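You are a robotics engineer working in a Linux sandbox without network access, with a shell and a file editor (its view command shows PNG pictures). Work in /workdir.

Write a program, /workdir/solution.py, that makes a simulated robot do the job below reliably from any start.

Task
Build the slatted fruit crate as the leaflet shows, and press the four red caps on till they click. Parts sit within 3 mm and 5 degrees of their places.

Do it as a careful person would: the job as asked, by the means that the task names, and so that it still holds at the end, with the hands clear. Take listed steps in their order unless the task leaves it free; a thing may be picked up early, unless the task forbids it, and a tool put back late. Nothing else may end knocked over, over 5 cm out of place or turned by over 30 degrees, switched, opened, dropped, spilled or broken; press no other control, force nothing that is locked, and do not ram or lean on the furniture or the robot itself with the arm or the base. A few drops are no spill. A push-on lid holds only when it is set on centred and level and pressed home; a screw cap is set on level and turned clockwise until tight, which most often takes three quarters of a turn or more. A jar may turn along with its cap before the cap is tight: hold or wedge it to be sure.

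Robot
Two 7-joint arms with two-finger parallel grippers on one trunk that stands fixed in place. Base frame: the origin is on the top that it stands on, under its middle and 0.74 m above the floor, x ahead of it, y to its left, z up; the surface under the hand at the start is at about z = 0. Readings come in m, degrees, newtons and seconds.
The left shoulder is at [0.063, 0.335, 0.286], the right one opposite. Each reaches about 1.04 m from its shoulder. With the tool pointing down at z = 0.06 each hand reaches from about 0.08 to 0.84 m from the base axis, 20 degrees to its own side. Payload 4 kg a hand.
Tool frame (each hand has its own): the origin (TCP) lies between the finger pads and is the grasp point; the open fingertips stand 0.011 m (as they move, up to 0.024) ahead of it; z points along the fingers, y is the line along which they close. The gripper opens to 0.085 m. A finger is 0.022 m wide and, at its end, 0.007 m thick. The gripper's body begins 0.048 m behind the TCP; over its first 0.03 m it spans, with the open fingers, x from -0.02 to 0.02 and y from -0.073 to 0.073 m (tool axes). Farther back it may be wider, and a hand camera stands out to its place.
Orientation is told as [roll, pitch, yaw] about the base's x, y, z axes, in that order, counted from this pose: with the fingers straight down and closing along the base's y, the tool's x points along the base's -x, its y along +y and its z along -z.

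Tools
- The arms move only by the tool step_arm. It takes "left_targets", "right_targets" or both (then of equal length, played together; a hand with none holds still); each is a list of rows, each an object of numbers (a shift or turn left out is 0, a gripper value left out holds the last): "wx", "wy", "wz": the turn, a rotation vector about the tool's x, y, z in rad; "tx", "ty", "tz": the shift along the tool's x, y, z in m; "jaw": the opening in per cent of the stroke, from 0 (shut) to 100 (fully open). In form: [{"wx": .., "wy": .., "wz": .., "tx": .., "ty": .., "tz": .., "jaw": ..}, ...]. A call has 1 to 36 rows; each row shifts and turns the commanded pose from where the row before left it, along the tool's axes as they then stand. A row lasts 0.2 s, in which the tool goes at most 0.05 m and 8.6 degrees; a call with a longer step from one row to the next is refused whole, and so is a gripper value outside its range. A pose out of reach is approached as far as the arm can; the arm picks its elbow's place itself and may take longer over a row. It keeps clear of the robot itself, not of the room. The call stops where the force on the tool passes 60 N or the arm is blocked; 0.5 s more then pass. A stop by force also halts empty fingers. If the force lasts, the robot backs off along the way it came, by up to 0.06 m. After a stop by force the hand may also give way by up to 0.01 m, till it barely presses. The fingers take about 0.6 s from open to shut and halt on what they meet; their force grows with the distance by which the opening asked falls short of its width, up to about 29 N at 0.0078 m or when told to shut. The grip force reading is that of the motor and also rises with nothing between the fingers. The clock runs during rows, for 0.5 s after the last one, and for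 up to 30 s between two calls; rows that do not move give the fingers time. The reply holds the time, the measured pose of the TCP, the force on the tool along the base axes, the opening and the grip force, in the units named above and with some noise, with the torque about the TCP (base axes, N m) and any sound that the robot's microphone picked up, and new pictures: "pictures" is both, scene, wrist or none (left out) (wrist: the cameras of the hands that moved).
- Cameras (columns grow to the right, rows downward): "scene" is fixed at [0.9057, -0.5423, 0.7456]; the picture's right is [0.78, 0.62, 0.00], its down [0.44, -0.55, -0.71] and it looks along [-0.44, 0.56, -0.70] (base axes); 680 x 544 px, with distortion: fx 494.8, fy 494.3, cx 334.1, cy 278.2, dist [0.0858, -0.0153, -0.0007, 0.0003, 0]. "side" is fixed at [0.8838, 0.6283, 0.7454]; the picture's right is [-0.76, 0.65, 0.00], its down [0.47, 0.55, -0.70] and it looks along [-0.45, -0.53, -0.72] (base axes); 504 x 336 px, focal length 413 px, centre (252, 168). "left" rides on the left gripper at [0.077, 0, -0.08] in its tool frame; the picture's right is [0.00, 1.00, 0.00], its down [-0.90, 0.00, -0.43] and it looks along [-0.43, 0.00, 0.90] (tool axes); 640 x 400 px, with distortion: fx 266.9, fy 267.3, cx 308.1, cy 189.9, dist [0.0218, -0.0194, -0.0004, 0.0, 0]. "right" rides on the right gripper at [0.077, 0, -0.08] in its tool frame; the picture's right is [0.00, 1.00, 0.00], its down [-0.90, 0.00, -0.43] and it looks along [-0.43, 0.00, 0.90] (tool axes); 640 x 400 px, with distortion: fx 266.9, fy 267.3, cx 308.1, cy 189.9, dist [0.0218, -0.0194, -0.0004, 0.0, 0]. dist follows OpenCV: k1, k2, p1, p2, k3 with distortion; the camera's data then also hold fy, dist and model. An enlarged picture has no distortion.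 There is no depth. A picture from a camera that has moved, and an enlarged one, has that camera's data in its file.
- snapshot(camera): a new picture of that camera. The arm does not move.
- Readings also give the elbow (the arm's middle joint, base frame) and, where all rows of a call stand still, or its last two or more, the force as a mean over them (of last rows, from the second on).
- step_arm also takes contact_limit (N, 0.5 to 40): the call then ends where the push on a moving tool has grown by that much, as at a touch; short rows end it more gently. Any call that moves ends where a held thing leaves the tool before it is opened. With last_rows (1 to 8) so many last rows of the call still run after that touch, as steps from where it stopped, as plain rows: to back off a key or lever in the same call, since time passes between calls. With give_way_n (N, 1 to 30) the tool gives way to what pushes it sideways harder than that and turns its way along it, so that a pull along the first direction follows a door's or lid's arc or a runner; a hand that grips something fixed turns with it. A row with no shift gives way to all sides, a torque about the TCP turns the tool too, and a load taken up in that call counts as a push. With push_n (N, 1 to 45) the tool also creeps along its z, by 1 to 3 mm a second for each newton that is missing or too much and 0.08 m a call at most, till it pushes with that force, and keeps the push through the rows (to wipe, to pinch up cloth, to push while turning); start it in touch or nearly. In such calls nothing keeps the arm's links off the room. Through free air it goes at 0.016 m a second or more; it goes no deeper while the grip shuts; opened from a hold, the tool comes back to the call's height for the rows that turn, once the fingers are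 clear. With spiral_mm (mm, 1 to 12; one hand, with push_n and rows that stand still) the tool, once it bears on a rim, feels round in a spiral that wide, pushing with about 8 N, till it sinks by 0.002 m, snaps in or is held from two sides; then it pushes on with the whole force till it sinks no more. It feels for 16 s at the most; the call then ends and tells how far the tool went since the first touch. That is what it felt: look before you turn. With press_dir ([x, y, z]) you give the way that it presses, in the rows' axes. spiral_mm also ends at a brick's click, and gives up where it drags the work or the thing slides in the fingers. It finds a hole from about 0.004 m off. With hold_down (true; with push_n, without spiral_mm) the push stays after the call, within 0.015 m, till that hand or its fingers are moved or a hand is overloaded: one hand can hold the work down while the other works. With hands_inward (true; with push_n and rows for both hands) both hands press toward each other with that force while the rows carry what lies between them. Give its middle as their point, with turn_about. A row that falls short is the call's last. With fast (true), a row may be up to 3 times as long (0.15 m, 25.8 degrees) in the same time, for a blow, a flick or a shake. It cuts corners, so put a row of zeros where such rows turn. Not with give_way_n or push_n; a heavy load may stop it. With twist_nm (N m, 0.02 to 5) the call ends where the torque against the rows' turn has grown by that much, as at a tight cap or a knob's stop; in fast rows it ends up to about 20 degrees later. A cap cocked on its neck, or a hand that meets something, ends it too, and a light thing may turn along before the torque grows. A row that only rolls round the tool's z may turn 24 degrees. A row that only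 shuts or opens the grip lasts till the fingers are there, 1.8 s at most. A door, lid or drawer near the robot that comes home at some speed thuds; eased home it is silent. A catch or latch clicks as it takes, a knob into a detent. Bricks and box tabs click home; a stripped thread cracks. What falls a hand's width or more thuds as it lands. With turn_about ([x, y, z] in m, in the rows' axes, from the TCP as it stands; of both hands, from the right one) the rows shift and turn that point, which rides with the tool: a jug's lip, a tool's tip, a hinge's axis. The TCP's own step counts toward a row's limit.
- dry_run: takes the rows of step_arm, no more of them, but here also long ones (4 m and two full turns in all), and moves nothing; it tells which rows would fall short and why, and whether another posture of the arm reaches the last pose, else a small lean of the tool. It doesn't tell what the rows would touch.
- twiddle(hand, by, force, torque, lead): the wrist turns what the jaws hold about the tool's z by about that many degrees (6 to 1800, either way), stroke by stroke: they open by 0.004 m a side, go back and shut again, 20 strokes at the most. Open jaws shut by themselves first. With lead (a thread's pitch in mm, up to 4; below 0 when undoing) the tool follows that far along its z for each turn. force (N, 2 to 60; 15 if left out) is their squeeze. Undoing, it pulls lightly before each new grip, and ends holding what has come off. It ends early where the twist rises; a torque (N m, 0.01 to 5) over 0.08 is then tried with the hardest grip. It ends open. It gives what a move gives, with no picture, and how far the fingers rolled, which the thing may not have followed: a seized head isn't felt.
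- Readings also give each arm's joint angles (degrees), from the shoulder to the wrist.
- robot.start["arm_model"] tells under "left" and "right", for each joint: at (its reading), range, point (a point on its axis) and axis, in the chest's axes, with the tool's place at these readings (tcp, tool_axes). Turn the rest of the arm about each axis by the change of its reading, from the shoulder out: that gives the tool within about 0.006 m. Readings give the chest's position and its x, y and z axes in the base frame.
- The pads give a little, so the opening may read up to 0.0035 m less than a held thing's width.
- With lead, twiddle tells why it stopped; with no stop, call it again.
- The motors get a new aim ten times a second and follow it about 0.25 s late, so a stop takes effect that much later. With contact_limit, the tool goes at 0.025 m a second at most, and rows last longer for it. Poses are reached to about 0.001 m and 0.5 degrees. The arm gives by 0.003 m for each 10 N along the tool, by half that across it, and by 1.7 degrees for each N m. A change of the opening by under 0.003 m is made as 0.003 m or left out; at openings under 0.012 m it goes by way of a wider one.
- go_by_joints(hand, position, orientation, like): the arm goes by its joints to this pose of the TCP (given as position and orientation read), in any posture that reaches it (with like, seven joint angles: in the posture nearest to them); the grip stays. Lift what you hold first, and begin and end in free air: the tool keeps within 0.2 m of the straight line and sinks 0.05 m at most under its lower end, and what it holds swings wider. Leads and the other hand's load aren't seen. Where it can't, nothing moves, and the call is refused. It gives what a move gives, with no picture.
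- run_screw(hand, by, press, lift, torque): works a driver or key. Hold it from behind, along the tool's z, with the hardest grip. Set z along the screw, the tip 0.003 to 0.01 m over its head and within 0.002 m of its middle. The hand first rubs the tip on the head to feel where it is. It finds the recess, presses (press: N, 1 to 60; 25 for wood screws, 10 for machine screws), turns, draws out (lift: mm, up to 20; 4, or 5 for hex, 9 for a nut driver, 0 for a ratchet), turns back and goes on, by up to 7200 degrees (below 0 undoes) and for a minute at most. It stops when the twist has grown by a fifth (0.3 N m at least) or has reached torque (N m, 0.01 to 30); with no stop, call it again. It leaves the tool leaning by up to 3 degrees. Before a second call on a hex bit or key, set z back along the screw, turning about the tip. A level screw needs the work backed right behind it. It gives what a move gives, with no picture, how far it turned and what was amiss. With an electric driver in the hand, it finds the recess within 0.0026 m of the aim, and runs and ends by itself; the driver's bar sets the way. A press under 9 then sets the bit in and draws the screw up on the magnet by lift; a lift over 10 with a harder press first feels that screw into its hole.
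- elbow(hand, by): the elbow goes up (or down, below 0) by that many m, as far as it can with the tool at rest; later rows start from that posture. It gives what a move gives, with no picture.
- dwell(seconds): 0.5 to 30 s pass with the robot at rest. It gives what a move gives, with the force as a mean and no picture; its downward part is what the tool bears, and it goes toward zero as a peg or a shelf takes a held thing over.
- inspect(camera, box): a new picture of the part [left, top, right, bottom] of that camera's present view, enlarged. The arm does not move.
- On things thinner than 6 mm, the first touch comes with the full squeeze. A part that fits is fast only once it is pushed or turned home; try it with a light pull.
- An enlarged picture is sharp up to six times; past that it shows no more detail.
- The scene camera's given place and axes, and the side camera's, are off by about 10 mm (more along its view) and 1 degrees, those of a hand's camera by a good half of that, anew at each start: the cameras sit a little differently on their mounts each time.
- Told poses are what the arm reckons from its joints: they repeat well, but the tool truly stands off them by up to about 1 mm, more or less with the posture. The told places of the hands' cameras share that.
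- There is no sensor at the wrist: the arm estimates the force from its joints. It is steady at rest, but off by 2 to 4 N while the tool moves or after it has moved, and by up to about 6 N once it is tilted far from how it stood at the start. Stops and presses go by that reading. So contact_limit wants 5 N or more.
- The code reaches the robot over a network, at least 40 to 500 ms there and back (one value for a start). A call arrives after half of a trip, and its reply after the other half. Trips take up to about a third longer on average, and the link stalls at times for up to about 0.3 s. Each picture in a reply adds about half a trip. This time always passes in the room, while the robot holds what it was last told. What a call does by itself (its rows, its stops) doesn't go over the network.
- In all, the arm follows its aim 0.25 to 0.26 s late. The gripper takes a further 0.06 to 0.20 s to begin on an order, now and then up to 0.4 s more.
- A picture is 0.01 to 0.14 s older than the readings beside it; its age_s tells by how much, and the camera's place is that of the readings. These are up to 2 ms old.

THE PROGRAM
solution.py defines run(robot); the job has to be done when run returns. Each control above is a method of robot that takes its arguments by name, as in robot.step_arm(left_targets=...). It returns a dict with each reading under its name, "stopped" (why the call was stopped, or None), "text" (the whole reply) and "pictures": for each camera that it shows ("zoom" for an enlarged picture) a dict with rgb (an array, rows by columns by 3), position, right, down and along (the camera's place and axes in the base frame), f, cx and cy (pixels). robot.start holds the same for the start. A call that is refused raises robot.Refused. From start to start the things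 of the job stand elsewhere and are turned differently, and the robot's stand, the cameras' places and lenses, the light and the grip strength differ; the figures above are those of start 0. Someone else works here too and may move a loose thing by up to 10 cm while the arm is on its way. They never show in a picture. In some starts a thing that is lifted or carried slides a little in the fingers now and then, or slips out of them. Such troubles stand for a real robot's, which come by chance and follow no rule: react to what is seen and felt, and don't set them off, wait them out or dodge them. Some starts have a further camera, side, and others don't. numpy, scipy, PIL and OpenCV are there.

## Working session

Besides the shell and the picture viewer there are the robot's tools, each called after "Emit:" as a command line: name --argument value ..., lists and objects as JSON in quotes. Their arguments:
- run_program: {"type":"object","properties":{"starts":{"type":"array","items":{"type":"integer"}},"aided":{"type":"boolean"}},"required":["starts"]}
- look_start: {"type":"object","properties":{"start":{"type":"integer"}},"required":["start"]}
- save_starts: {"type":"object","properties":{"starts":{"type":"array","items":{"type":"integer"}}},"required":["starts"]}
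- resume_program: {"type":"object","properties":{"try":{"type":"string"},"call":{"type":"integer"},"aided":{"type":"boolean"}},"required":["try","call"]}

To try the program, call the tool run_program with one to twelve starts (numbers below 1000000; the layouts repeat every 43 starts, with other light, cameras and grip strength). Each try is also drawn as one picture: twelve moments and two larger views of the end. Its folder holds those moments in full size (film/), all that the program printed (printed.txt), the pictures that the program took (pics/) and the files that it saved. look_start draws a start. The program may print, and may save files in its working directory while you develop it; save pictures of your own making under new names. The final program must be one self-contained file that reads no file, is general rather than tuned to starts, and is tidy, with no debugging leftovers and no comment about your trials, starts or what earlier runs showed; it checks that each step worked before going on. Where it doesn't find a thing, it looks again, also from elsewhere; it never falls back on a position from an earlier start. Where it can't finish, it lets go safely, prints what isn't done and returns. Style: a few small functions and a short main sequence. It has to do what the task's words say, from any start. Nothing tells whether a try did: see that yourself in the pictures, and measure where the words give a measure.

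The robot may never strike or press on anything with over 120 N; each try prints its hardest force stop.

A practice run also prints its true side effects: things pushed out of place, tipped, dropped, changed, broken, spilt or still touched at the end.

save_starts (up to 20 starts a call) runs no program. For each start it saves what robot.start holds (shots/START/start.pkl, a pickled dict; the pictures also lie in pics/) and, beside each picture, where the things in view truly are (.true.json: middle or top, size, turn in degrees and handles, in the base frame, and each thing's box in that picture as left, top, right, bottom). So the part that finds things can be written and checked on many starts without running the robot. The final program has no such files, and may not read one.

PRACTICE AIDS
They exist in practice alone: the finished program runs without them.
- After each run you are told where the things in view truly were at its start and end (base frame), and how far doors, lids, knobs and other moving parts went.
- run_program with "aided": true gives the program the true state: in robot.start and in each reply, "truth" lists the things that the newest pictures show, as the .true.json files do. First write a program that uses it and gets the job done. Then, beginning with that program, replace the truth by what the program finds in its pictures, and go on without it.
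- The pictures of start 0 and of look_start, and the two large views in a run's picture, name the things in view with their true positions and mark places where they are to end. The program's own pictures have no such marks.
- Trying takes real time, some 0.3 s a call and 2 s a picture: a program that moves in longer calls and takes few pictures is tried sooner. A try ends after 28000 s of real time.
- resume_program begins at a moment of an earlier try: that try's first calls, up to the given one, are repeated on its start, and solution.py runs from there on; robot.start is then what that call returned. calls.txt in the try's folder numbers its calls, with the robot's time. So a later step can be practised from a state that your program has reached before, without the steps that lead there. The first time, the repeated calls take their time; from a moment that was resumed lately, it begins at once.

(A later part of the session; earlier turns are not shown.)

View /workdir/v/a.png

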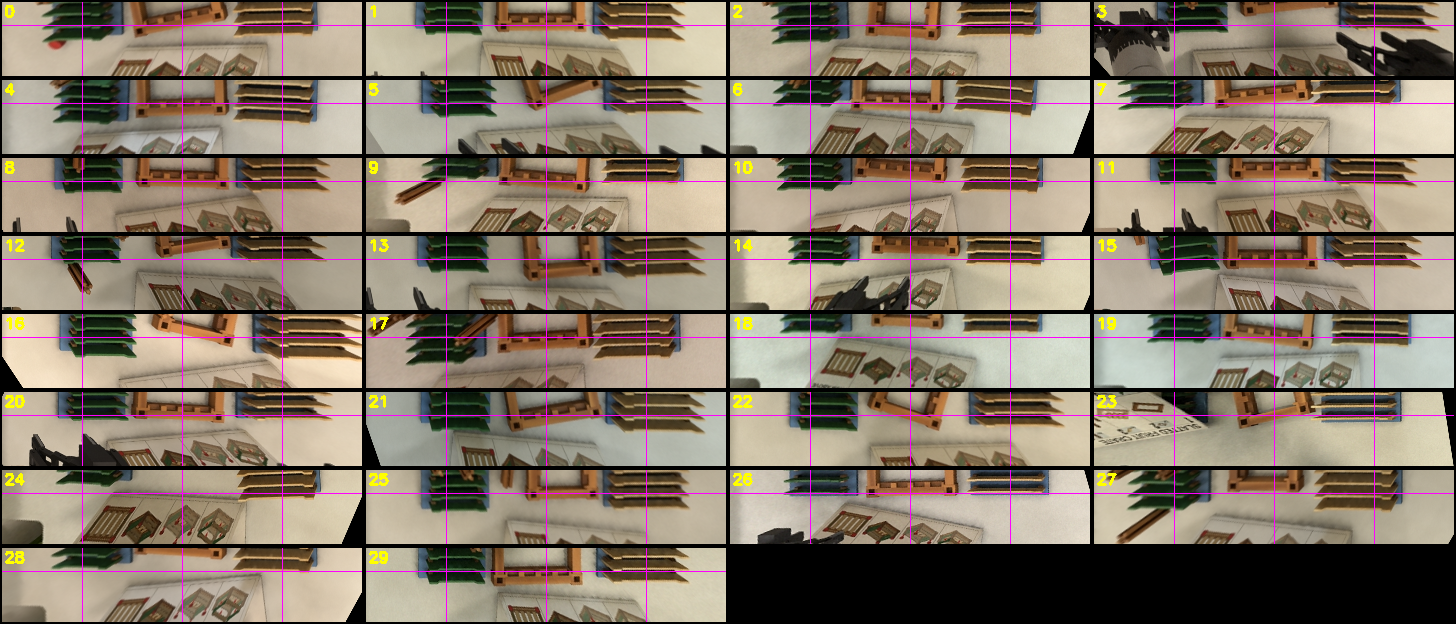

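```bash
cd /workdir && ls && wc -l src/*.py && cat src/10_geometry.py src/20_shapes.py src/25_models.py
```

```text
E
L
dev
mk
mont.py
old
pics
runs
shots
showL.py
solution.py
src
start0
tools_list.py
v
   78 src/10_geometry.py
  114 src/20_shapes.py
   49 src/25_models.py
  182 src/30_vision.py
  157 src/40_search.py
  134 src/50_robot.py
  120 src/60_plan.py
  186 src/70_bench.py
  153 src/80_work.py
  113 src/90_job.py
 1286 total
"""Builds the slatted fruit crate. Lengths are in mm, angles in degrees, poses are 4 x 4 matrices.

Every part is a model made of boxes and discs. The models are found by their colour and measured by
their edges; a part in the hand is lined up with its seat in pictures that show both.
"""
import re
from collections import Counter, namedtuple
from functools import cache
from itertools import combinations, product

import cv2
import numpy as np
from numpy.linalg import inv, norm
from scipy import ndimage
from scipy.spatial.transform import Rotation


class Setback(Exception):
    """A step did not work out."""


# ---------------------------------------------------------------- poses

def pose(at=(0, 0, 0), turn=(0, 0, 0)):
    result = np.eye(4)
    result[:3, :3] = Rotation.from_rotvec(np.array(turn, float), degrees=True).as_matrix()
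    result[:3, 3] = at
    return result


def turned(x=0, y=0, z=0):
    return pose(turn=(x, y, z))


def raised(place, by):
    return pose((0, 0, by)) @ place


def twist(place):
    """The shift and the rotation vector of a pose."""
    return np.r_[place[:3, 3], Rotation.from_matrix(place[:3, :3]).as_rotvec(degrees=True)]


def apply(place, points):
    return np.asarray(points) @ place[:3, :3].T + place[:3, 3]


def unit(vectors):
    return vectors / np.maximum(norm(vectors, axis=-1, keepdims=True), 1e-9)


def dot(a, b):
    return (a * b).sum(-1)


def angle(a, b):
    return np.degrees(np.arctan2(norm(np.cross(a, b)), np.dot(a, b)))


def grid(*axes):
    return np.stack(np.meshgrid(*axes, indexing="ij"), -1).reshape(-1, len(axes))


UP = np.array([0, 0, 1.0])


def hanging(at, yaw=0, lean=(0, 0)):
    """A tool pose with the fingers down, the camera toward yaw, and then leant about base x and y."""
    return pose(at, (*lean, 0)) @ turned(z=yaw) @ turned(x=180)


def stance(tool):
    """The place, yaw and lean of a tool pose."""
    lean = unit(np.cross(UP, -tool[:3, 2])) * angle(UP, -tool[:3, 2])
    x, y, _ = apply(pose(turn=-lean), tool[:3, 0])
    return tool[:3, 3], (np.degrees(np.arctan2(y, x)) + 165) % 360 - 165, lean[:2]


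# ---------------------------------------------------------------- models

def box(x, y, z):
    """A box from its three spans; a single number is a span about zero."""
    return np.array([s if isinstance(s, tuple) else (-s / 2, s / 2) for s in (x, y, z)], float).T


def mirrored(axes, *boxes):
    signs = product(*[(1, -1) if axis in axes else (1,) for axis in "xyz"])
    return list(np.unique([np.sort(b * s, axis=0) + 0.0 for s in signs for b in boxes], axis=0))


def socket(x, y, outer, inner, z):
    o, i = outer / 2, inner / 2
    return [b + (x, y, 0) for b in mirrored("xy", box((i, o), outer, z), box(inner, (i, o), z))]


def gap(boxes, points):
    """How far each point is from the nearest of the boxes; below zero within one."""
    least = np.full(points.shape[:-1], np.inf)
    for low, high in boxes:
        least = np.minimum(least, np.maximum(low - points, points - high).max(-1))
    return least


def box_edges(boxes, step):
    """Points on the outer edges of a union of boxes, each with the normals of its two faces."""
    edges = []
    for b, (i, j), (si, sj) in product(boxes, combinations(range(3), 2), product((0, 1), repeat=2)):
        k = 3 - i - j
        count = max(2, round((b[1, k] - b[0, k]) / step))
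        points = np.zeros((count, 3))
        points[:, i], points[:, j] = b[si, i], b[sj, j]
        points[:, k] = np.linspace(*b[:, k], 2 * count + 1)[1::2]
        m, n = np.eye(3)[i] * (2 * si - 1), np.eye(3)[j] * (2 * sj - 1)
        outer = np.all([gap(boxes, points + 0.1 * d) > 0 for d in (m + n, m - n, n - m)], 0)
        edges += [(p, m, n) for p in points[outer]]
    return edges


def disc_edges(radius, low, high):
    edges = []
    for around in range(0, 360, 8):
        before, out, after = (turned(z=around + d)[:3, 0] for d in (-4, 0, 4))
        edges += [(out * radius + UP * high, out, UP), (out * radius + UP * low, out, -UP)]
        edges += [(out * radius + UP * z, before, after) for z in np.arange(low + 2, high - 2, 2)]
    return edges


class Shape:
    """Boxes and a disc. The turns in alike leave it as it is; edges within the vague boxes are not used."""

    def __init__(self, name, colour, boxes=(), disc=None, step=3, bevel=0.5, alike=((0, 0, 0),), vague=()):
        self.name, self.colour, self.bevel = name, colour, bevel
        self.alike = [turned(*t) for t in alike]
        edges = box_edges(boxes, step)
        if disc:
            edges += disc_edges(*disc)
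            boxes = [*boxes, *(box(*2 * disc[0] * turned(z=a)[:2, 0], disc[1:]) for a in (15, 35, 55, 75))]
        self.boxes, edges = np.array(boxes), np.array(edges)
        self.edges = edges[gap(vague, edges[:, 0]) > 0]
        self.points = self.edges[:, 0]
        self.inner = self.points - 2 * unit(self.edges[:, 1] + self.edges[:, 2])
        self.bounds = np.array([self.points.min(0), self.points.max(0)])
        self.corners, self.box_corners = grid(*self.bounds.T), np.array([grid(*b.T) for b in self.boxes])
        self.feelers = np.vstack([self.points, *self.box_corners])


class Thing:
    def __init__(self, shape, place):
        self.shape, self.pose = shape, place

    @property
    def at(self):
        return self.pose[:3, 3]

    @property
    def corners(self):
        return apply(self.pose, self.shape.corners)

    @property
    def points(self):
        return apply(self.pose, self.shape.points)

    def gap(self, points):
        return gap(self.shape.boxes, apply(inv(self.pose), points))

    def hides(self, eye, points, slack=0):
        """Which of the points this thing covers, from more than the slack before them, as seen from the eye."""
        eye, points = apply(inv(self.pose), eye), apply(inv(self.pose), points)
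        pace, far = 1 / unit(points - eye + 1e-9), norm(points - eye, axis=1) - slack

        def crosses(boxes, rays):
            a, b = ((boxes[:, k, :, None] - eye[:, None]) * pace[rays].T for k in (0, 1))
            enter, leave = np.minimum(a, b).max(1), np.maximum(a, b).min(1)
            return ((enter < leave) & (enter < far[rays]) & (enter > 0)).any(0)

        hidden = crosses(self.shape.bounds[None], slice(None))
        if hidden.any():
            hidden[hidden] = crosses(self.shape.boxes, hidden)
        return hidden


def clearance(a, b, enough=6):
    """The room between two things, up to what is enough."""
    least = enough
    for one, other in ((a, b), (b, a)):
        points = apply(inv(one.pose) @ other.pose, other.shape.feelers)
        points = points[gap([one.shape.bounds], points) < enough]
        if len(points):
            least = min(least, gap(one.shape.boxes, points).min())
    return least


def side_slat(name, colour, length):
    end, ramp = box((length / 2 - 22, length / 2), 6, 40), box((length / 2 - 31, length / 2 - 21), 8, 42)
    return Shape(name, colour, mirrored("x", box(length - 44, 6, 30), end), alike=HALF_TURNS, vague=mirrored("x", ramp))


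def tray(name, width, slat, fittings, slots=()):
    jaws = [box(7, 12, (8, 21)) + (x + side, slat.bounds[1, 0] - 11, 0) for x in RACK for side in (-7, 7)]
    return Tray(Shape(name, "blue", [box(320, width, (0, 8))], step=6),
                Shape(name + " fittings", "pale", mirrored("y", *jaws, *fittings), step=4),
                [*slots, *((slat, pose((x, 0, 28), (0, 0, 90))) for x in RACK)])


def fingertip(width):
    """How far the fingertips stand ahead of the TCP at this opening."""
    return np.sqrt(57.5 ** 2 - (width / 2 - 5.7) ** 2) - 33


@cache
def gripper(width, with_body=True):
    y, t = width / 2, fingertip(width)
    finger = [box(23, (y, y + 7.5), (t - 38, t)), box(22, (y + 7, y + 13), (t - 45, t - 5)),
              box(16, (y + 7, y + 15), (t - 45, t - 20)), box(40, (y + 1, y + 15), (t - 70, t - 37)),
              box(28, (y, y + 33), (t - 70, t - 41))]
    body = [box(40, 2 * y + 76, (-90, -52)), box(80, 120, (-105, -78)), box(96, 96, (-340, -100)),
            box((-66, 0), 70, (-130, -83)), box((0, 82), 104, (-170, -130)), box((66, 104), 44, (-125, -74))]
    return Shape("hand", "black", mirrored("y", *finger, *body * with_body), step=8)


Tray = namedtuple("Tray", "board fittings slots")
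HALF_TURNS = [(0, 0, 0), (180, 0, 0), (0, 180, 0), (0, 0, 180)]
RACK = (-140, -105, -70, -35)
FRAME = Shape("frame", "brown", step=4, boxes=mirrored(
    "xy", *socket(115, 87, 34, 16.6, (0, 20)), box((106, 124), (78, 96), (0, 4)), box((102, 128), 140, (0, 20)),
    box(196, (75.7, 100), (0, 20)), box(196, (62, 76), (0, 12)),
    *(box(x, (62, 76), (12, 20)) for x in (16.6, (41.7, 58.3), (91.7, 98)))))
FLOOR_SLAT = Shape("floor slat", "pale", [box(150, 32, 8)], alike=HALF_TURNS)
LONG_SLAT = side_slat("long slat", "pale", 214)
END_SLAT = side_slat("green slat", "green", 158)
POST = Shape("post", "brown", disc=(5, 43, 52), step=2.5, alike=[(0, 0, a) for a in range(0, 360, 90)], boxes=mirrored(
    "xy", box((3.7, 13), (3.7, 13), (-38, 43)), box(14.4, 14.4, (-38, 43)), box(15.6, 15.6, (-52, -38))))
CAP = Shape("cap", "red", disc=(17.7, -7, 7), bevel=1.5, alike=[(0, 0, a) for a in range(0, 360, 15)])
LOOK_ALIKE = {POST: [turned(z=45), pose(10 * UP), pose(-10 * UP), *(pose(z * UP, (180, 0, 0)) for z in (-9, 12, 3))],
              CAP: [turned(x=60), turned(y=60)],
              **dict.fromkeys((FLOOR_SLAT, LONG_SLAT, END_SLAT), [turned(x=60), pose((15, 0, 0)), pose((-15, 0, 0))])}
WOOD_TRAY = tray("wood tray", 228, LONG_SLAT, [box(8, 210, (8, 16)) + (x, 0, 0) for x in (25.5, 130.5)],
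                 [(FLOOR_SLAT, pose((78, y, 20))) for y in (-81, -27, 27, 81)])
POST_TRAY = tray("post tray", 200, END_SLAT, [b for y in (26, 78) for b in socket(40, y, 34, 17, (8, 24))])
```

```bash
cd /workdir && cat src/30_vision.py src/40_search.py
```

```text
# ---------------------------------------------------------------- measuring in pictures

# Colours as log(red / green) and log(green / blue) against the table top, lit and shaded.
HUES = {"table": [(0, 0), (0.14, 0.06), (-0.03, 0.1)], "blue": [(-0.28, -0.3), (-0.4, -0.15)],
        "green": [(-0.5, 0.43)], "pale": [(0.13, 0.28), (0.2, 0.45), (0.25, 0.65)],
        "brown": [(0.36, 0.42), (0.45, 0.65), (0.55, 0.95)], "red": [(1.0, 0.1)]}
LABEL = {name: k for k, name in enumerate([*HUES, "black"])}
LIKENESS = np.array([[1 if a == b else 0.4 * ({a, b} == {"pale", "brown"}) for a in LABEL] for b in LABEL])
SURE = 0.5  # A thing is taken to be there when this share of its outline is seen.


class View:
    """An undistorted picture, its camera's pose, a colour label per pixel and the hands in it."""

    def __init__(self, picture, place, white=1, hands=()):
        self.pose, self.hands = place, hands
        self.f, self.centre = picture["f"], np.array([picture["cx"], picture["cy"]]) - 0.3
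        self.image = ((picture["rgb"] + 4.0) / white).astype(np.float32)
        self.size = np.array(self.image.shape[1::-1])
        smooth = cv2.GaussianBlur(self.image, (0, 0), 0.9)
        red, green, blue = np.log(smooth).transpose(2, 0, 1)
        off = [np.min([(red - green - a) ** 2 + 0.5 * (green - blue - b) ** 2 for a, b in hues], 0)
               for hues in HUES.values()]
        self.labels = np.argmin(off, 0).astype(np.uint8)
        self.labels[(smooth.max(2) < 0.4) & (self.labels == LABEL["table"])] = LABEL["black"]

    @property
    def eye(self):
        return self.pose[:3, 3]

    def project(self, points):
        local = apply(inv(self.pose), points)
        return self.f * local[..., :2] / np.maximum(local[..., 2:], 1) + self.centre

    def shows(self, points, others=()):
        pixels = self.project(points)
        seen = ((pixels > 3) & (pixels < self.size - 4)).all(-1)
        for thing in (*self.hands, *others):
            if seen.any():
                seen[seen] = ~thing.hides(self.eye, points[seen], slack=0 if thing in self.hands else 3)
        return seen

    def index(self, pixels):
        u, v = np.moveaxis(np.clip(np.rint(pixels), 0, self.size - 1).astype(int), -1, 0)
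        return v, u

    def covered(self, things):
        """A mask of the pixels that the things fill."""
        mask = np.zeros_like(self.labels)
        for thing in things:
            for corners in self.project(apply(thing.pose, thing.shape.box_corners)):
                cv2.fillConvexPoly(mask, cv2.convexHull(np.rint(corners).astype(np.int32)), 1)
        return cv2.dilate(mask, np.ones((5, 5))) > 0

    def table_colour(self):
        points = grid(*WORK_SPACE[:2], [0])
        pixels = self.image[self.index(self.project(points[self.shows(points)]))]
        plain = (pixels.min(1) > 0.62 * pixels.max(1)) & (pixels.sum(1) > np.median(pixels.sum(1)))
        return np.median(pixels[plain], 0)


def visible_edges(view, thing, others):
    """The thing's edge points that the view shows: place, way across the edge, and whether on the outline."""
    shape, turn = thing.shape, thing.pose[:3, :3]
    points, m, n = thing.points, shape.edges[:, 1] @ turn.T, shape.edges[:, 2] @ turn.T
    ray, outside = unit(view.eye - points), points + 0.25 * (m + n)
    facing = (dot(m, ray) > 0.03).astype(int) + (dot(n, ray) > 0.03)
    keep = (facing == 1) | ((facing == 2) & (dot(m, n) < 0.5))
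    keep[keep] = view.shows(outside[keep], [other for other in others if other is not thing])
    keep[keep] = ~thing.hides(view.eye, outside[keep])
    points, m, n, ray, outline = points[keep], m[keep], n[keep], ray[keep], facing[keep] == 1
    across = unit(np.cross(np.cross(m, n), ray))
    across *= np.where(dot(across, m + n) < 0, -1, 1)[:, None]
    core = points - shape.bevel * (m + n) / (1 + dot(m, n))[:, None]
    return core + shape.bevel * np.where(outline[:, None], across, unit(m + n)), across, outline


class Scan:
    """The colour steps that a view shows within some reach (mm) across a thing's edges."""

    def __init__(self, view, thing, others, reach):
        self.view, self.thing = view, thing
        self.points, self.across, self.outline = visible_edges(view, thing, others)
        self.offsets = self.strength = np.zeros((0, 1))
        pixels = view.project(self.points)
        normal = unit((self.across @ view.pose[:3, :3])[:, :2])
        self.scale = dot(view.project(self.points + 0.1 * self.across) - pixels, normal) * 10
        if len(pixels):
            self.find_steps(pixels, normal, reach)

    def find_steps(self, pixels, normal, reach):
        half, inside = int(min(reach * np.median(self.scale), 90)) + 6, min(0.4, 1 / reach)
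        line = pixels[:, None] + np.arange(-half, half + 1)[:, None] * normal[:, None]
        along = normal[:, None, ::-1] * (1, -1) * np.clip(0.3 * self.scale, 0.6, 3)[:, None, None]
        profile = np.mean([cv2.remap(self.view.image, (line + k * along).astype(np.float32), None, cv2.INTER_LINEAR,
                                     borderMode=cv2.BORDER_REPLICATE) for k in range(-2, 3)], 0)
        slope = norm(ndimage.gaussian_filter1d(profile, 1.2, 1, order=1), axis=2)
        before, here, after = slope[:, 2:-4], slope[:, 3:-3], slope[:, 4:-2]
        contrast = (here / (norm(profile[:, 3:-3], axis=2) + 0.15)) ** 2
        own = LIKENESS[LABEL[self.thing.shape.colour], self.view.labels[self.view.index(line)]]
        inner, outer = own[:, :-6], own[:, 6:]
        fitting = np.where(self.outline[:, None], inner * (1 - (1 - inside) * outer), inside * np.maximum(inner, outer))
        strength = ((here > before) & (here >= after)) * contrast / (contrast + 0.02 ** 2) * (inside / 10 + fitting)
        between = np.clip(0.5 * (before - after) / np.minimum(before - 2 * here + after, -1e-9), -1, 1)
        offsets = (np.arange(3 - half, half - 2) + between) / self.scale[:, None]
        best = np.argsort(-strength, axis=1)[:, :5]
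        self.offsets, self.strength = (np.take_along_axis(a, best, 1) for a in (offsets, strength))

    def levers(self, about):
        """How far each edge point moves across its edge for a shift and turn in the given axes."""
        across = self.across @ about[:3, :3]
        return np.c_[across, np.radians(np.cross(apply(inv(about), self.points), across))]

    def match(self, moved, spread):
        """For each edge point, the offset of the likeliest step, its weight and its spread."""
        spread = np.hypot(spread, 0.7 / self.scale)
        weights = self.strength * np.exp(-0.5 * ((self.offsets - moved[:, None]) / spread[:, None]) ** 2)
        best = np.arange(len(weights)), weights.argmax(1)
        return self.offsets[best], weights[best], spread


class Freedom:
    """Things or views whose poses may be off by one shift and turn, in the given axes or each in its own."""

    def __init__(self, members, shift, turn, axes=None):
        self.members, self.axes = members, axes
        self.doubt = np.r_[np.ones(3) * shift, np.ones(3) * turn]

    def about(self, member):
        return member.pose if self.axes is None else self.axes

    def levers(self, scan):
        if scan.view in self.members:
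            return -scan.levers(self.about(scan.view))
        return scan.levers(self.about(scan.thing)) * (scan.thing in self.members)

    def move(self, change):
        for member in self.members:
            member.pose = self.about(member) @ pose(change[:3], change[3:]) @ inv(self.about(member)) @ member.pose


def solve(scans, freedoms, off, spreads):
    """The changes of the freedoms, already off their expected values, that lay the edges on the steps."""
    levers = [np.hstack([freedom.levers(scan) for freedom in freedoms]) for scan in scans]
    prior = 10 / np.concatenate([freedom.doubt for freedom in freedoms]) ** 2
    change = np.zeros(len(prior))
    for spread in spreads:
        normal, pull = np.diag(prior), -prior * off
        for scan, lever in zip(scans, levers):
            offset, weight, width = scan.match(lever @ change, spread)
            weighted = lever.T * weight / np.minimum(width, 1) ** 2
            normal, pull = normal + weighted @ lever, pull + weighted @ offset
        change = np.linalg.solve(normal, pull)
    return change


def adjust(things, views, freedoms, others=(), reach=4):
    """Moves the freedoms till the things' edges, which may be off by the reach, agree with the views."""
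    rounds, off = 2 + (reach > 2) + (reach > 5), np.zeros(6 * len(freedoms))
    covers = {*things, *others}
    for spreads in np.geomspace(reach / 2, 0.15, 4 * rounds).reshape(rounds, 4):
        scans = [Scan(view, thing, covers, 2 * spreads[0]) for view in views for thing in things]
        change = solve([scan for scan in scans if len(scan.points)], freedoms, off, spreads)
        off += change
        for freedom, own in zip(freedoms, change.reshape(-1, 6)):
            freedom.move(own)


def agreement(thing, views, others=(), spread=0.5, inner=False):
    """The share of the thing's visible outline, and inner edges if asked, that the views show where expected."""
    found = []
    for view in views:
        scan = Scan(view, thing, others, 2 * spread)
        found += list(scan.match(np.zeros(len(scan.points)), spread)[1][scan.outline | inner] > 0.2)
    return sum(found) / (len(found) + 2)


def fit(thing, views, others=(), reach=4):
    adjust([thing], views, [Freedom([thing], reach, 3 * reach)], others, reach)
    return agreement(thing, views, others)


# ---------------------------------------------------------------- finding things

CELL = 3
WORK_SPACE = np.arange(270, 830, CELL), np.arange(-690, 690, CELL), np.arange(1, 150, CELL)
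ORIGIN = np.array([axis[0] for axis in WORK_SPACE])


class Hull:
    """The cells over the table that the views do not see through, and the colours in which they are seen."""

    def __init__(self, views):
        self.views, self.labels = views, [self.sure_labels(view) for view in views]
        self.layers = [self.carve(grid(*WORK_SPACE[:2], [z]).astype(np.int16)) for z in WORK_SPACE[2]]

    def carve(self, cells):
        through = np.zeros(len(cells))
        for view, labels in zip(self.views, self.labels):
            through += labels[view.index(view.project(cells))] == LABEL["table"]
            cells, through = cells[through < 2], through[through < 2]
        return cells

    @staticmethod
    def sure_labels(view):
        table = view.labels == LABEL["table"]
        unsure = view.covered(view.hands) | (table & ~ndimage.binary_erosion(table, np.ones((3, 3))))
        return np.where(np.pad(~unsure[1:-1, 1:-1], 1), view.labels, LABEL["black"])

    def field(self, colour, known=()):
        """For each cell, how far the views agree that it holds something of the colour that is not yet known."""
        field, votes = np.zeros([len(axis) for axis in WORK_SPACE], np.float32), {}
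        for view, labels in zip(self.views, self.labels):
            own, explained = labels == LABEL[colour], view.covered([k for k in known if k.shape.colour == colour])
            votes[view] = np.dstack([own & ~explained, own & explained, labels != LABEL["black"], ~own & (labels <= LABEL["blue"])])
        for cells in self.layers:
            new, old, seen, ground = sum(votes[view][view.index(view.project(cells))] for view in self.views).T
            share = (new + old / 5) / (seen + 1) * (new + old >= min(2, len(self.views)))
            field[tuple(((cells - ORIGIN) // CELL).T)] = share * 0.4 ** ground
        return field


def seeds(shape, field, probes, flat, random, count=20000):
    """Random poses, most of them lying square, that have a point of the shape in a well filled cell."""
    tilts = random.uniform(0, 360, (count, 2)) * (not flat)
    tilts[:count // 2] = tilts[:count // 2] // 90 * 90
    turns = Rotation.from_euler("xyz", np.c_[tilts, random.uniform(0, 360, count)], degrees=True).as_matrix()
    layers = field[:, :, :int(shape.bounds[1, 2] // CELL)] if flat else field
    cells = np.argwhere(layers >= 0.5 * layers.max()) * CELL + ORIGIN
    return (random.choice(cells, count) - dot(turns, random.choice(probes, (count, 1)))) * (1, 1, not flat), turns


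def search(shape, field, flat=False):
    """The pose in which the shape lies most fully within the field, by many random climbs."""
    random, free = np.random.default_rng(int(field.sum())), np.array([[(1, 1, not flat)], [(not flat, not flat, 1)]])
    probes = random.permutation(shape.inner)[:80]
    arms = np.sqrt(dot(probes, probes)[:, None] - probes ** 2).max(0)

    def scores(at, turns):
        points = at[:, None] + probes @ turns.transpose(0, 2, 1)
        return ndimage.map_coordinates(field, np.moveaxis((points - ORIGIN) / CELL, -1, 0), order=1).mean(1)

    at, turns = seeds(shape, field, probes, flat, random)
    score = np.hstack([scores(*some) for some in zip(np.split(at, 20), np.split(turns, 20))])
    for count, step in ((1500, 8), (300, 4), (60, 2), (10, 1)):
        at, turns, score = (a[np.argsort(-score)[:count]] for a in (at, turns, score))
        for _ in range(30):
            shift, turn = random.normal(0, step, (2, count, 3)) * random.integers(2, size=(2, count, 3)) * free
            tried = at + dot(turns, shift[:, None]), turns @ Rotation.from_rotvec(turn / arms).as_matrix()
            new = scores(*tried)
            better = new > score
            at[better], turns[better], score[better] = tried[0][better], tried[1][better], new[better]
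    return pose(at[score.argmax()], Rotation.from_matrix(turns[score.argmax()]).as_rotvec(degrees=True))


def flat_freedom(things, shift, rise=0.001):
    return Freedom(things, (shift, shift, rise), (0.001, 0.001, shift / 2), things[0].pose)


def find_tray(hull, known):
    """The board and fittings of a tray that is not yet known, and the slats that are in its slots."""
    place, tries = search(POST_TRAY.board, hull.field("blue", known) + hull.field("pale", known) / 2, flat=True), []
    for y, model, yaw in product((0, 45, -45), (WOOD_TRAY, POST_TRAY), (0, 180)):
        things = [Thing(shape, place @ pose((0, y, 0), yaw * UP)) for shape in (model.board, model.fittings)]
        for reach in (30, 6):
            adjust(things[:1], hull.views, [flat_freedom(things, reach)], known, reach)
        tries.append((sum(agreement(thing, hull.views, known) for thing in things), model, things))
        if tries[-1][0] > 1.15:
            break
    _, model, things = max(tries, key=lambda t: t[0])
    slats = [Thing(shape, things[0].pose @ slot) for shape, slot in model.slots]
    log("tray", things[0].shape.name, things[0].at, np.array([t[0] for t in tries]))
    return things, [slat for slat in slats if fit(slat, hull.views, known + things + slats) > SURE]


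def best_fit(part, places, fitter):
    """Fits the part from each of the poses, keeps the best outcome and tells how well that agrees."""
    outcomes = []
    for part.pose in places:
        outcomes.append((fitter(), part.pose))
    score, part.pose = max(outcomes, key=lambda outcome: outcome[0])
    return score


def on_its_peg(part):
    return part.shape is POST and part.pose[2, 2] < -0.95


def right_way_round(cap, view, known):
    """Above zero where the view shows the cap's plain top or its dark hole on the side that the model has it."""
    facing = unit(apply(inv(cap.pose), view.eye))[2]
    points = apply(cap.pose, grid((-8, 0, 8), (-8, 0, 8), [7 * np.sign(facing)]))
    shades = view.image[view.index(view.project(points))].sum(1)
    return facing * view.shows(points, known)[4] * (shades[4] / np.median(shades) - 0.8)


def recognise(part, views, known):
    """Fits the part, also in the poses that look much like its own, and tells how well it agrees."""
    def fitter():
        return fit(part, views, known, reach=10) + agreement(part, views, known, inner=True) - on_its_peg(part)

    best_fit(part, [part.pose @ change for change in (pose(), *LOOK_ALIKE[part.shape])], fitter)
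    if part.shape is CAP and sum(right_way_round(part, view, known) for view in views) < 0:
        part.pose = part.pose @ turned(x=180)
    log("recognise", part.shape.name, agreement(part, views, known), part.at, part.pose[:3, 2])
    return fit(part, views, known)


def can_be(part, views, known):
    """Whether the part is seen from two sides, and neither floats in the air nor lies within a known thing."""
    within = max(np.mean(thing.gap(apply(part.pose, part.shape.inner)) < 0) for thing in known)
    aloft = min(part.points[:, 2].min(), *(clearance(part, thing, 40) for thing in known))
    return within < 0.2 and aloft < 40 and sum(view.shows(part.points).mean() for view in views) > 1.8


def damp(field, where, by):
    cells = np.argwhere(field > 0)
    field[tuple(cells[where(cells * CELL + ORIGIN)].T)] *= by


def find_part(shape, hull, known, table):
    """A part of the shape that is on the table and not among the known things, if there is one."""
    field, found = hull.field(shape.colour, known), {SURE: None}
    damp(field, lambda cells: gap([table], cells) > 20, 0)
    clumps, _ = ndimage.label(field > 0.25)
    furniture = 1 + np.flatnonzero(np.bincount(clumps[:, :, -1].flat)[1:] > 200)
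    field[np.isin(clumps, furniture)] = 0
    for tries in range(7):
        rough = Thing(shape, search(shape, field))
        part = Thing(shape, pose(rough.at) if shape is CAP else rough.pose)
        score = recognise(part, hull.views, known)
        if can_be(part, hull.views, known) and gap([table], part.at) < 5:
            found[score] = part
        if max(found) > 0.7:
            break
        damp(field, lambda cells: rough.gap(cells) < 2 + 2 * tries, 0.6)
    return found[max(found)]
```

```bash
cd /workdir && cat src/50_robot.py src/60_plan.py
```

```text
# ---------------------------------------------------------------- the robot

MOUNT = pose((77, 0, -80), (0, -25.47, 0)) @ turned(z=90)
WRIST, REACH = 309.5, 728  # From the TCP to the wrist, and at most from there to the shoulder.
CLEAR = 135  # Nothing on the table but the leaflet is as high as this.


def rows_between(a, b, step):
    """The rows that take the tool from one pose to another, and one more in which it comes to rest."""
    start, end = stance(a), stance(b)
    shift, yaw, lean = (norm(e - s) for s, e in zip(start, end))
    shares = np.linspace(0, 1, 2 + int(max(shift / step, (yaw + lean) / 8)))
    way = [hanging(*(s + share * (e - s) for s, e in zip(start, end))) for share in shares]
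    steps = [twist(inv(p) @ q) * np.repeat((0.001, np.pi / 180), 3) for p, q in zip(way, way[1:])]
    return [dict(zip(("tx", "ty", "tz", "wx", "wy", "wz"), s.tolist())) for s in steps] + [{}]


def camera_pose(picture):
    axes = Rotation.from_matrix(np.c_[picture["right"], picture["down"], picture["along"]])
    return pose(1000 * np.array(picture["position"]), axes.as_rotvec(degrees=True))


class Camera:
    """A camera, fixed or riding on a hand, that truly sits off its told pose by some error."""

    def __init__(self, robot, name, hands, carrier=None):
        self.robot, self.name, self.hands, self.carrier = robot, name, hands, carrier
        self.whole = View(robot.start["pictures"][name], camera_pose(robot.start["pictures"][name]))
        self.white, self.error = self.whole.table_colour(), pose()
        self.told = self.whole.pose

    def look(self, points=None):
        """A new view, enlarged round the points if there are any."""
        if self.carrier:
            self.told = self.carrier.pose @ MOUNT
        self.whole.pose = self.told @ self.error
        low, high = np.zeros(2), self.whole.size
        if points is not None:
            pixels = np.clip(self.whole.project(points), low, high)
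            half = np.clip((np.ptp(pixels, axis=0) / high).max() + 0.05, 1 / 6, 1) * high / 2
            middle = np.clip((pixels.min(0) + pixels.max(0)) / 2, half, high - half)
            low, high = middle - half, middle + half
        picture = self.robot.inspect(camera=self.name, box=np.r_[low, high].astype(int).tolist())["pictures"]["zoom"]
        bodies = [Thing(gripper(round(hand.width), hand is not self.carrier), hand.pose) for hand in self.hands]
        return View(picture, self.whole.pose, self.white, bodies)


class Hand:
    def __init__(self, robot, name, side):
        self.robot, self.name, self.side = robot, name, side
        self.camera = self.load = self.hold = None
        self.clicked, self.mishaps = False, []
        self.shoulder = 1000 * np.add(robot.start["chest position"], robot.start["arm_model"][name]["point"][1])
        self.read(robot.start)

    def read(self, reply):
        turn = Rotation.from_euler("xyz", reply[f"{self.name}_orientation"], degrees=True)
        now = pose(1000 * np.array(reply[f"{self.name}_position"]), turn.as_rotvec(degrees=True)) @ turned(y=180)
        if self.load:
            self.load.pose = now @ inv(self.pose) @ self.load.pose
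        self.pose, self.width = now, 1000 * reply[f"{self.name}_width"]
        self.force, self.elbow = np.array(reply[f"{self.name}_ft_force"]), reply[f"{self.name}_elbow"]
        self.stopped = reply["stopped"] or ""
        self.clicked |= bool(re.search("heard:.*(click|snap)", reply["text"]))

    def play(self, rows, **options):
        for first in range(0, len(rows), 36):
            self.read(self.robot.step_arm(**{f"{self.name}_targets": rows[first:first + 36]}, **options))
            if self.load and (self.width < self.hold.grip.width - 4.5 or "left the tool" in self.stopped):
                lost, self.load = self.load, None
                self.jaw(self.hold.opening)
                raise Setback(f"the {lost.shape.name} slipped out of the fingers")
            if self.stopped:
                break

    def unwind(self):
        """Rolls the wrist from where it starts to the middle of its range."""
        arm = self.robot.start["arm_model"][self.name]
        self.play([{"wz": -np.radians(arm["at"][6]) * np.dot(arm["axis"][6], self.pose[:3, 2]) / 12}] * 12)

    def jaw(self, width):
        self.play([{"jaw": width / 0.85}, {}, {}])

    def move(self, *way, step=40, **options):
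        """Goes through the poses and tells whether it was not stopped."""
        self.play([row for a, b in zip((self.pose, *way), way) for row in rows_between(a, b, step)] + [{}], **options)
        return not self.stopped

    def arrive(self, *way, **options):
        """Goes through the poses, and makes up for what it is off at the last."""
        for leg in (way, way[-1:], way[-1:]):
            if not self.move(*leg, **options) or norm(self.force) > 15:
                break
            if abs(twist(inv(way[-1]) @ self.pose)).max() < 3:
                return
            log("short", self.name, twist(inv(way[-1]) @ self.pose), *stance(way[-1]))
        raise Setback(f"the {self.name} arm did not get through")

    def travel(self, tool):
        """Goes up, across and down to a pose, so that the hand and its load pass over everything."""
        points = gripper(round(self.width)).points
        if self.load:
            points = np.r_[points, apply(inv(self.pose), self.load.corners)]
        ends = self.pose, tool
        height = max(CLEAR + end[2, 3] - apply(end, points)[:, 2].min() for end in ends)
        self.arrive(*(raised(end, max(height - end[2, 3], 0)) for end in ends))
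        if self.side * self.elbow[1] > self.elbow[2]:  # It has swung out low, toward the furniture.
            self.read(self.robot.elbow(hand=self.name, by=0.1))
            log("ELBOW", self.elbow)
        if height > tool[2, 3]:
            self.arrive(tool, step=5, contact_limit=12)

    def carrying(self, place):
        """The tool pose that has the load in this pose."""
        return place @ inv(self.load.pose) @ self.pose

    def stretch(self, tool):
        return apply(tool, -WRIST * UP) - self.shoulder

    def within_reach(self, tool):
        out = self.stretch(tool)
        return pose(unit(out * (1, 1, 0)) * min(REACH - 35 - norm(out), 0) * 1.1) @ tool

    def strain(self, tool, steepest=42):
        """How awkward a pose is for the arm, with the way up from it; infinite if it cannot be taken."""
        (_, yaw, lean), out = stance(tool), self.stretch(raised(tool, max(220 - tool[2, 3], 0)))
        roll = yaw - np.degrees(np.arctan2(out[1], out[0]))
        if norm(lean) > steepest or abs(yaw) > 125 or abs(roll) > 145 or not 280 < norm(out) < REACH:
            return np.inf
        offs = [twist(inv(tool) @ mishap) for mishap in self.mishaps]
        failed = sum(norm(off[:2]) < 20 and norm(off[3:]) < 20 for off in offs)
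        return (norm(lean) / 15) ** 2 + (yaw / 110) ** 4 + (roll / 120) ** 4 + 2 * (norm(out) / REACH) ** 40 + 5 * failed


# ---------------------------------------------------------------- choosing grips

Grip = namedtuple("Grip", "cost pose width")
Hold = namedtuple("Hold", "cost hand grip opening")
Plan = namedtuple("Plan", "cost part first last meeting")
Seat = namedtuple("Seat", "shape pose depth drop", defaults=[0])  # A part goes in by depth, the last drop by itself.


def grips(width, tips, turn=pose()):
    """Grips across a model's y, or a turned y; a tip is the fingertips' x and z, their slant and a cost."""
    return [Grip(cost, turn @ pose((x, 0, z), (0, slant, 0)) @ pose(fingertip(width) * UP, (180, 0, 0)), width)
            for x, z, slant, cost in tips]


def side_slat_grips(in_view):
    """From above, where the camera sees the slat's end if it can be, or by the edges when it lies flat."""
    spots = [(in_view + shift, abs(shift) / 10) for shift in (0, 25, -25, -50)]
    return (grips(6, [(x, z, slant, cost + z / 3) for x, cost in spots for z in (-5, 5) for slant in SLANTS])
            + grips(30, [(x, -1.8, 0, abs(x) / 20) for x in (0, 18, -18, 36, -36)], turned(x=90)))


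SLANTS = 0, 12, -12, 24, -24, 35, -35
CAP_TIPS = [(0, 0, 0, 4), *((-slant / 7, -5 + abs(slant) / 5.5, slant, 0) for slant in SLANTS)]
GRIPS = {
    LONG_SLAT: side_slat_grips(30),
    FLOOR_SLAT: grips(32, [(x, z, slant, abs(x) / 15 + z / 2) for x in (0, 25, -25, 50, -50) for z in (-7, -1.5)
                           for slant in SLANTS[:3]]) + grips(8, [(x, 3, 0, 2) for x in (0, 50, -50)], turned(x=90)),
    END_SLAT: side_slat_grips(2),
    POST: grips(26, [(0, z, slant, z / 5) for z in (16, 28) for slant in SLANTS])
    + grips(26, [(x * side, z, slant * side, 5 + x / 4 + abs(z) / 20) for side in (1, -1) for z in (-25, -10, 5, 25)
                 for x, slant in ((-8, 70), (-8, 90), (-8, 110), (-8, 130), (4.5, 90), (8, 90))]),
    CAP: grips(36, CAP_TIPS) + grips(36, CAP_TIPS, turned(x=180))
    + grips(36, [(-8 * side, 0, slant * side, 3) for side in (1, -1) for slant in (70, 90, 110)]),
}
PRESSES = grips(0, [(-10 * np.sign(slant), 7 + abs(slant) / 5.5, slant, 5 * bool(slant)) for slant in SLANTS])


def pinches(part):
    """Grips from straight above across whatever stands out of the part, however it lies."""
    for yaw, x, depth in product(range(-90, 91, 15), (0, 30, -30, 60, -60), (20, 12, 7, 4.5)):
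        above = hanging(part.at, yaw) @ pose((x, 0, 0))
        points = apply(inv(above), part.points)
        points = points[abs(points[:, 0]) < 12]
        if len(points) and np.ptp(points[:, 0]) > 16 and (width := round(np.ptp(points[:, 1]))) < 45:
            tool = above @ pose((0, points[:, 1].min() + width / 2, points[:, 2].min() + depth - fingertip(width)))
            yield Grip(abs(x) / 10 + 30 / depth + width / 2, inv(part.pose) @ tool, width)


def cheapest(choices):
    return min((c for c in choices if c and c.cost < np.inf), key=lambda c: c.cost, default=None)


def crowding(thing, obstacles):
    rooms = np.array([clearance(thing, obstacle) for obstacle in obstacles])
    return np.inf if rooms.min() < 0.6 else (6 / rooms - 1).sum()


def lying_over(thing, others, margin=-2):
    """The others that the thing would meet on its way straight up."""
    way = [Thing(thing.shape, raised(thing.pose, height)) for height in range(4, 100, 6)]
    return [other for other in others if other is not thing and min(clearance(at, other) for at in way) < margin]


def best_hold(hand, grip, part, obstacles):
    """The easiest way for the hand to have this grip on the part, if there is any."""
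    best, turns = None, [turn @ grip.pose for turn in part.shape.alike]
    for strain, k in sorted((grip.cost + hand.strain(part.pose @ turn), k) for k, turn in enumerate(turns)):
        for opening, cost in ((grip.width + play, strain + 18 / play) for play in (12, 6, 4)):
            if cost < (best.cost if best else np.inf):
                tool = part.pose @ turns[k] @ pose((fingertip(grip.width) - fingertip(opening)) * UP)
                cost += crowding(Thing(gripper(opening), tool), [thing for thing in obstacles if thing is not part])
                best = cheapest([best, Hold(cost, hand, grip._replace(pose=turns[k]), opening)])
    return best


def meeting(shape, first, last):
    """Poses in mid-air in which two hands have these holds on one part, if there are any."""
    for turn in shape.alike:
        tools = first.grip.pose, turn @ last.grip.pose
        up, left = unit(-tools[0][:3, 2] - tools[1][:3, 2]), unit(tools[1][:3, 2] - tools[0][:3, 2]) * first.hand.side
        place = pose((500, 0, 230))
        place[:3, :3] = np.cross(left, up), left, up
        bodies = [Thing(gripper(hold.grip.width + 12), place @ tool) for hold, tool in zip((first, last), tools)]
        if (60 < angle(tools[0][:3, 2], tools[1][:3, 2]) < 140 and clearance(*bodies) > 4
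                and all(hold.hand.strain(body.pose, 70) < np.inf for hold, body in zip((first, last), bodies))):
            return [body.pose for body in bodies]
    return None


def holds(hands, part, obstacles):
    every = {(hand, k): best_hold(hand, grip, part, obstacles)
             for hand in hands for k, grip in enumerate(GRIPS[part.shape])}
    return {key: hold for key, hold in every.items() if hold}


def best_plan(hands, part, goal, obstacles):
    """The easiest way to get the part to the goal, in one hand or by passing it to the other."""
    obstacles = [thing for thing in obstacles if thing is not part]
    plans = [Plan(first.cost + last.cost + 12 * (a != b), part, first, last, None) for (a, first), (b, last)
             in product(holds(hands, part, obstacles).items(), holds(hands, goal, obstacles).items())
             if a == b or first.hand is not last.hand]
    for plan in sorted(plans, key=lambda plan: plan.cost):
        if plan.first.hand is plan.last.hand:
            return plan
        if tools := meeting(goal.shape, plan.first, plan.last):
            return plan._replace(meeting=tools)
    return None


def ring(z):
    return [*(Seat(END_SLAT, pose((x, 0, z), (0, 0, 90)), 121 - z) for x in (-115, 115)),
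            *(Seat(LONG_SLAT, pose((0, y, z)), 121 - z) for y in (-87, 87))]


CORNERS = list(product((-115, 115), (-87, 87)))
SEATS = [*(Seat(FLOOR_SLAT, pose((x, 0, 16), (0, 0, 90)), 8, 4) for x in (-75, -25, 25, 75)),
         *(Seat(POST, pose((x, y, 58)), 14) for x, y in CORNERS), *ring(40), *ring(80),
         *(Seat(CAP, pose((x, y, 108)), 9) for x, y in CORNERS)]
```

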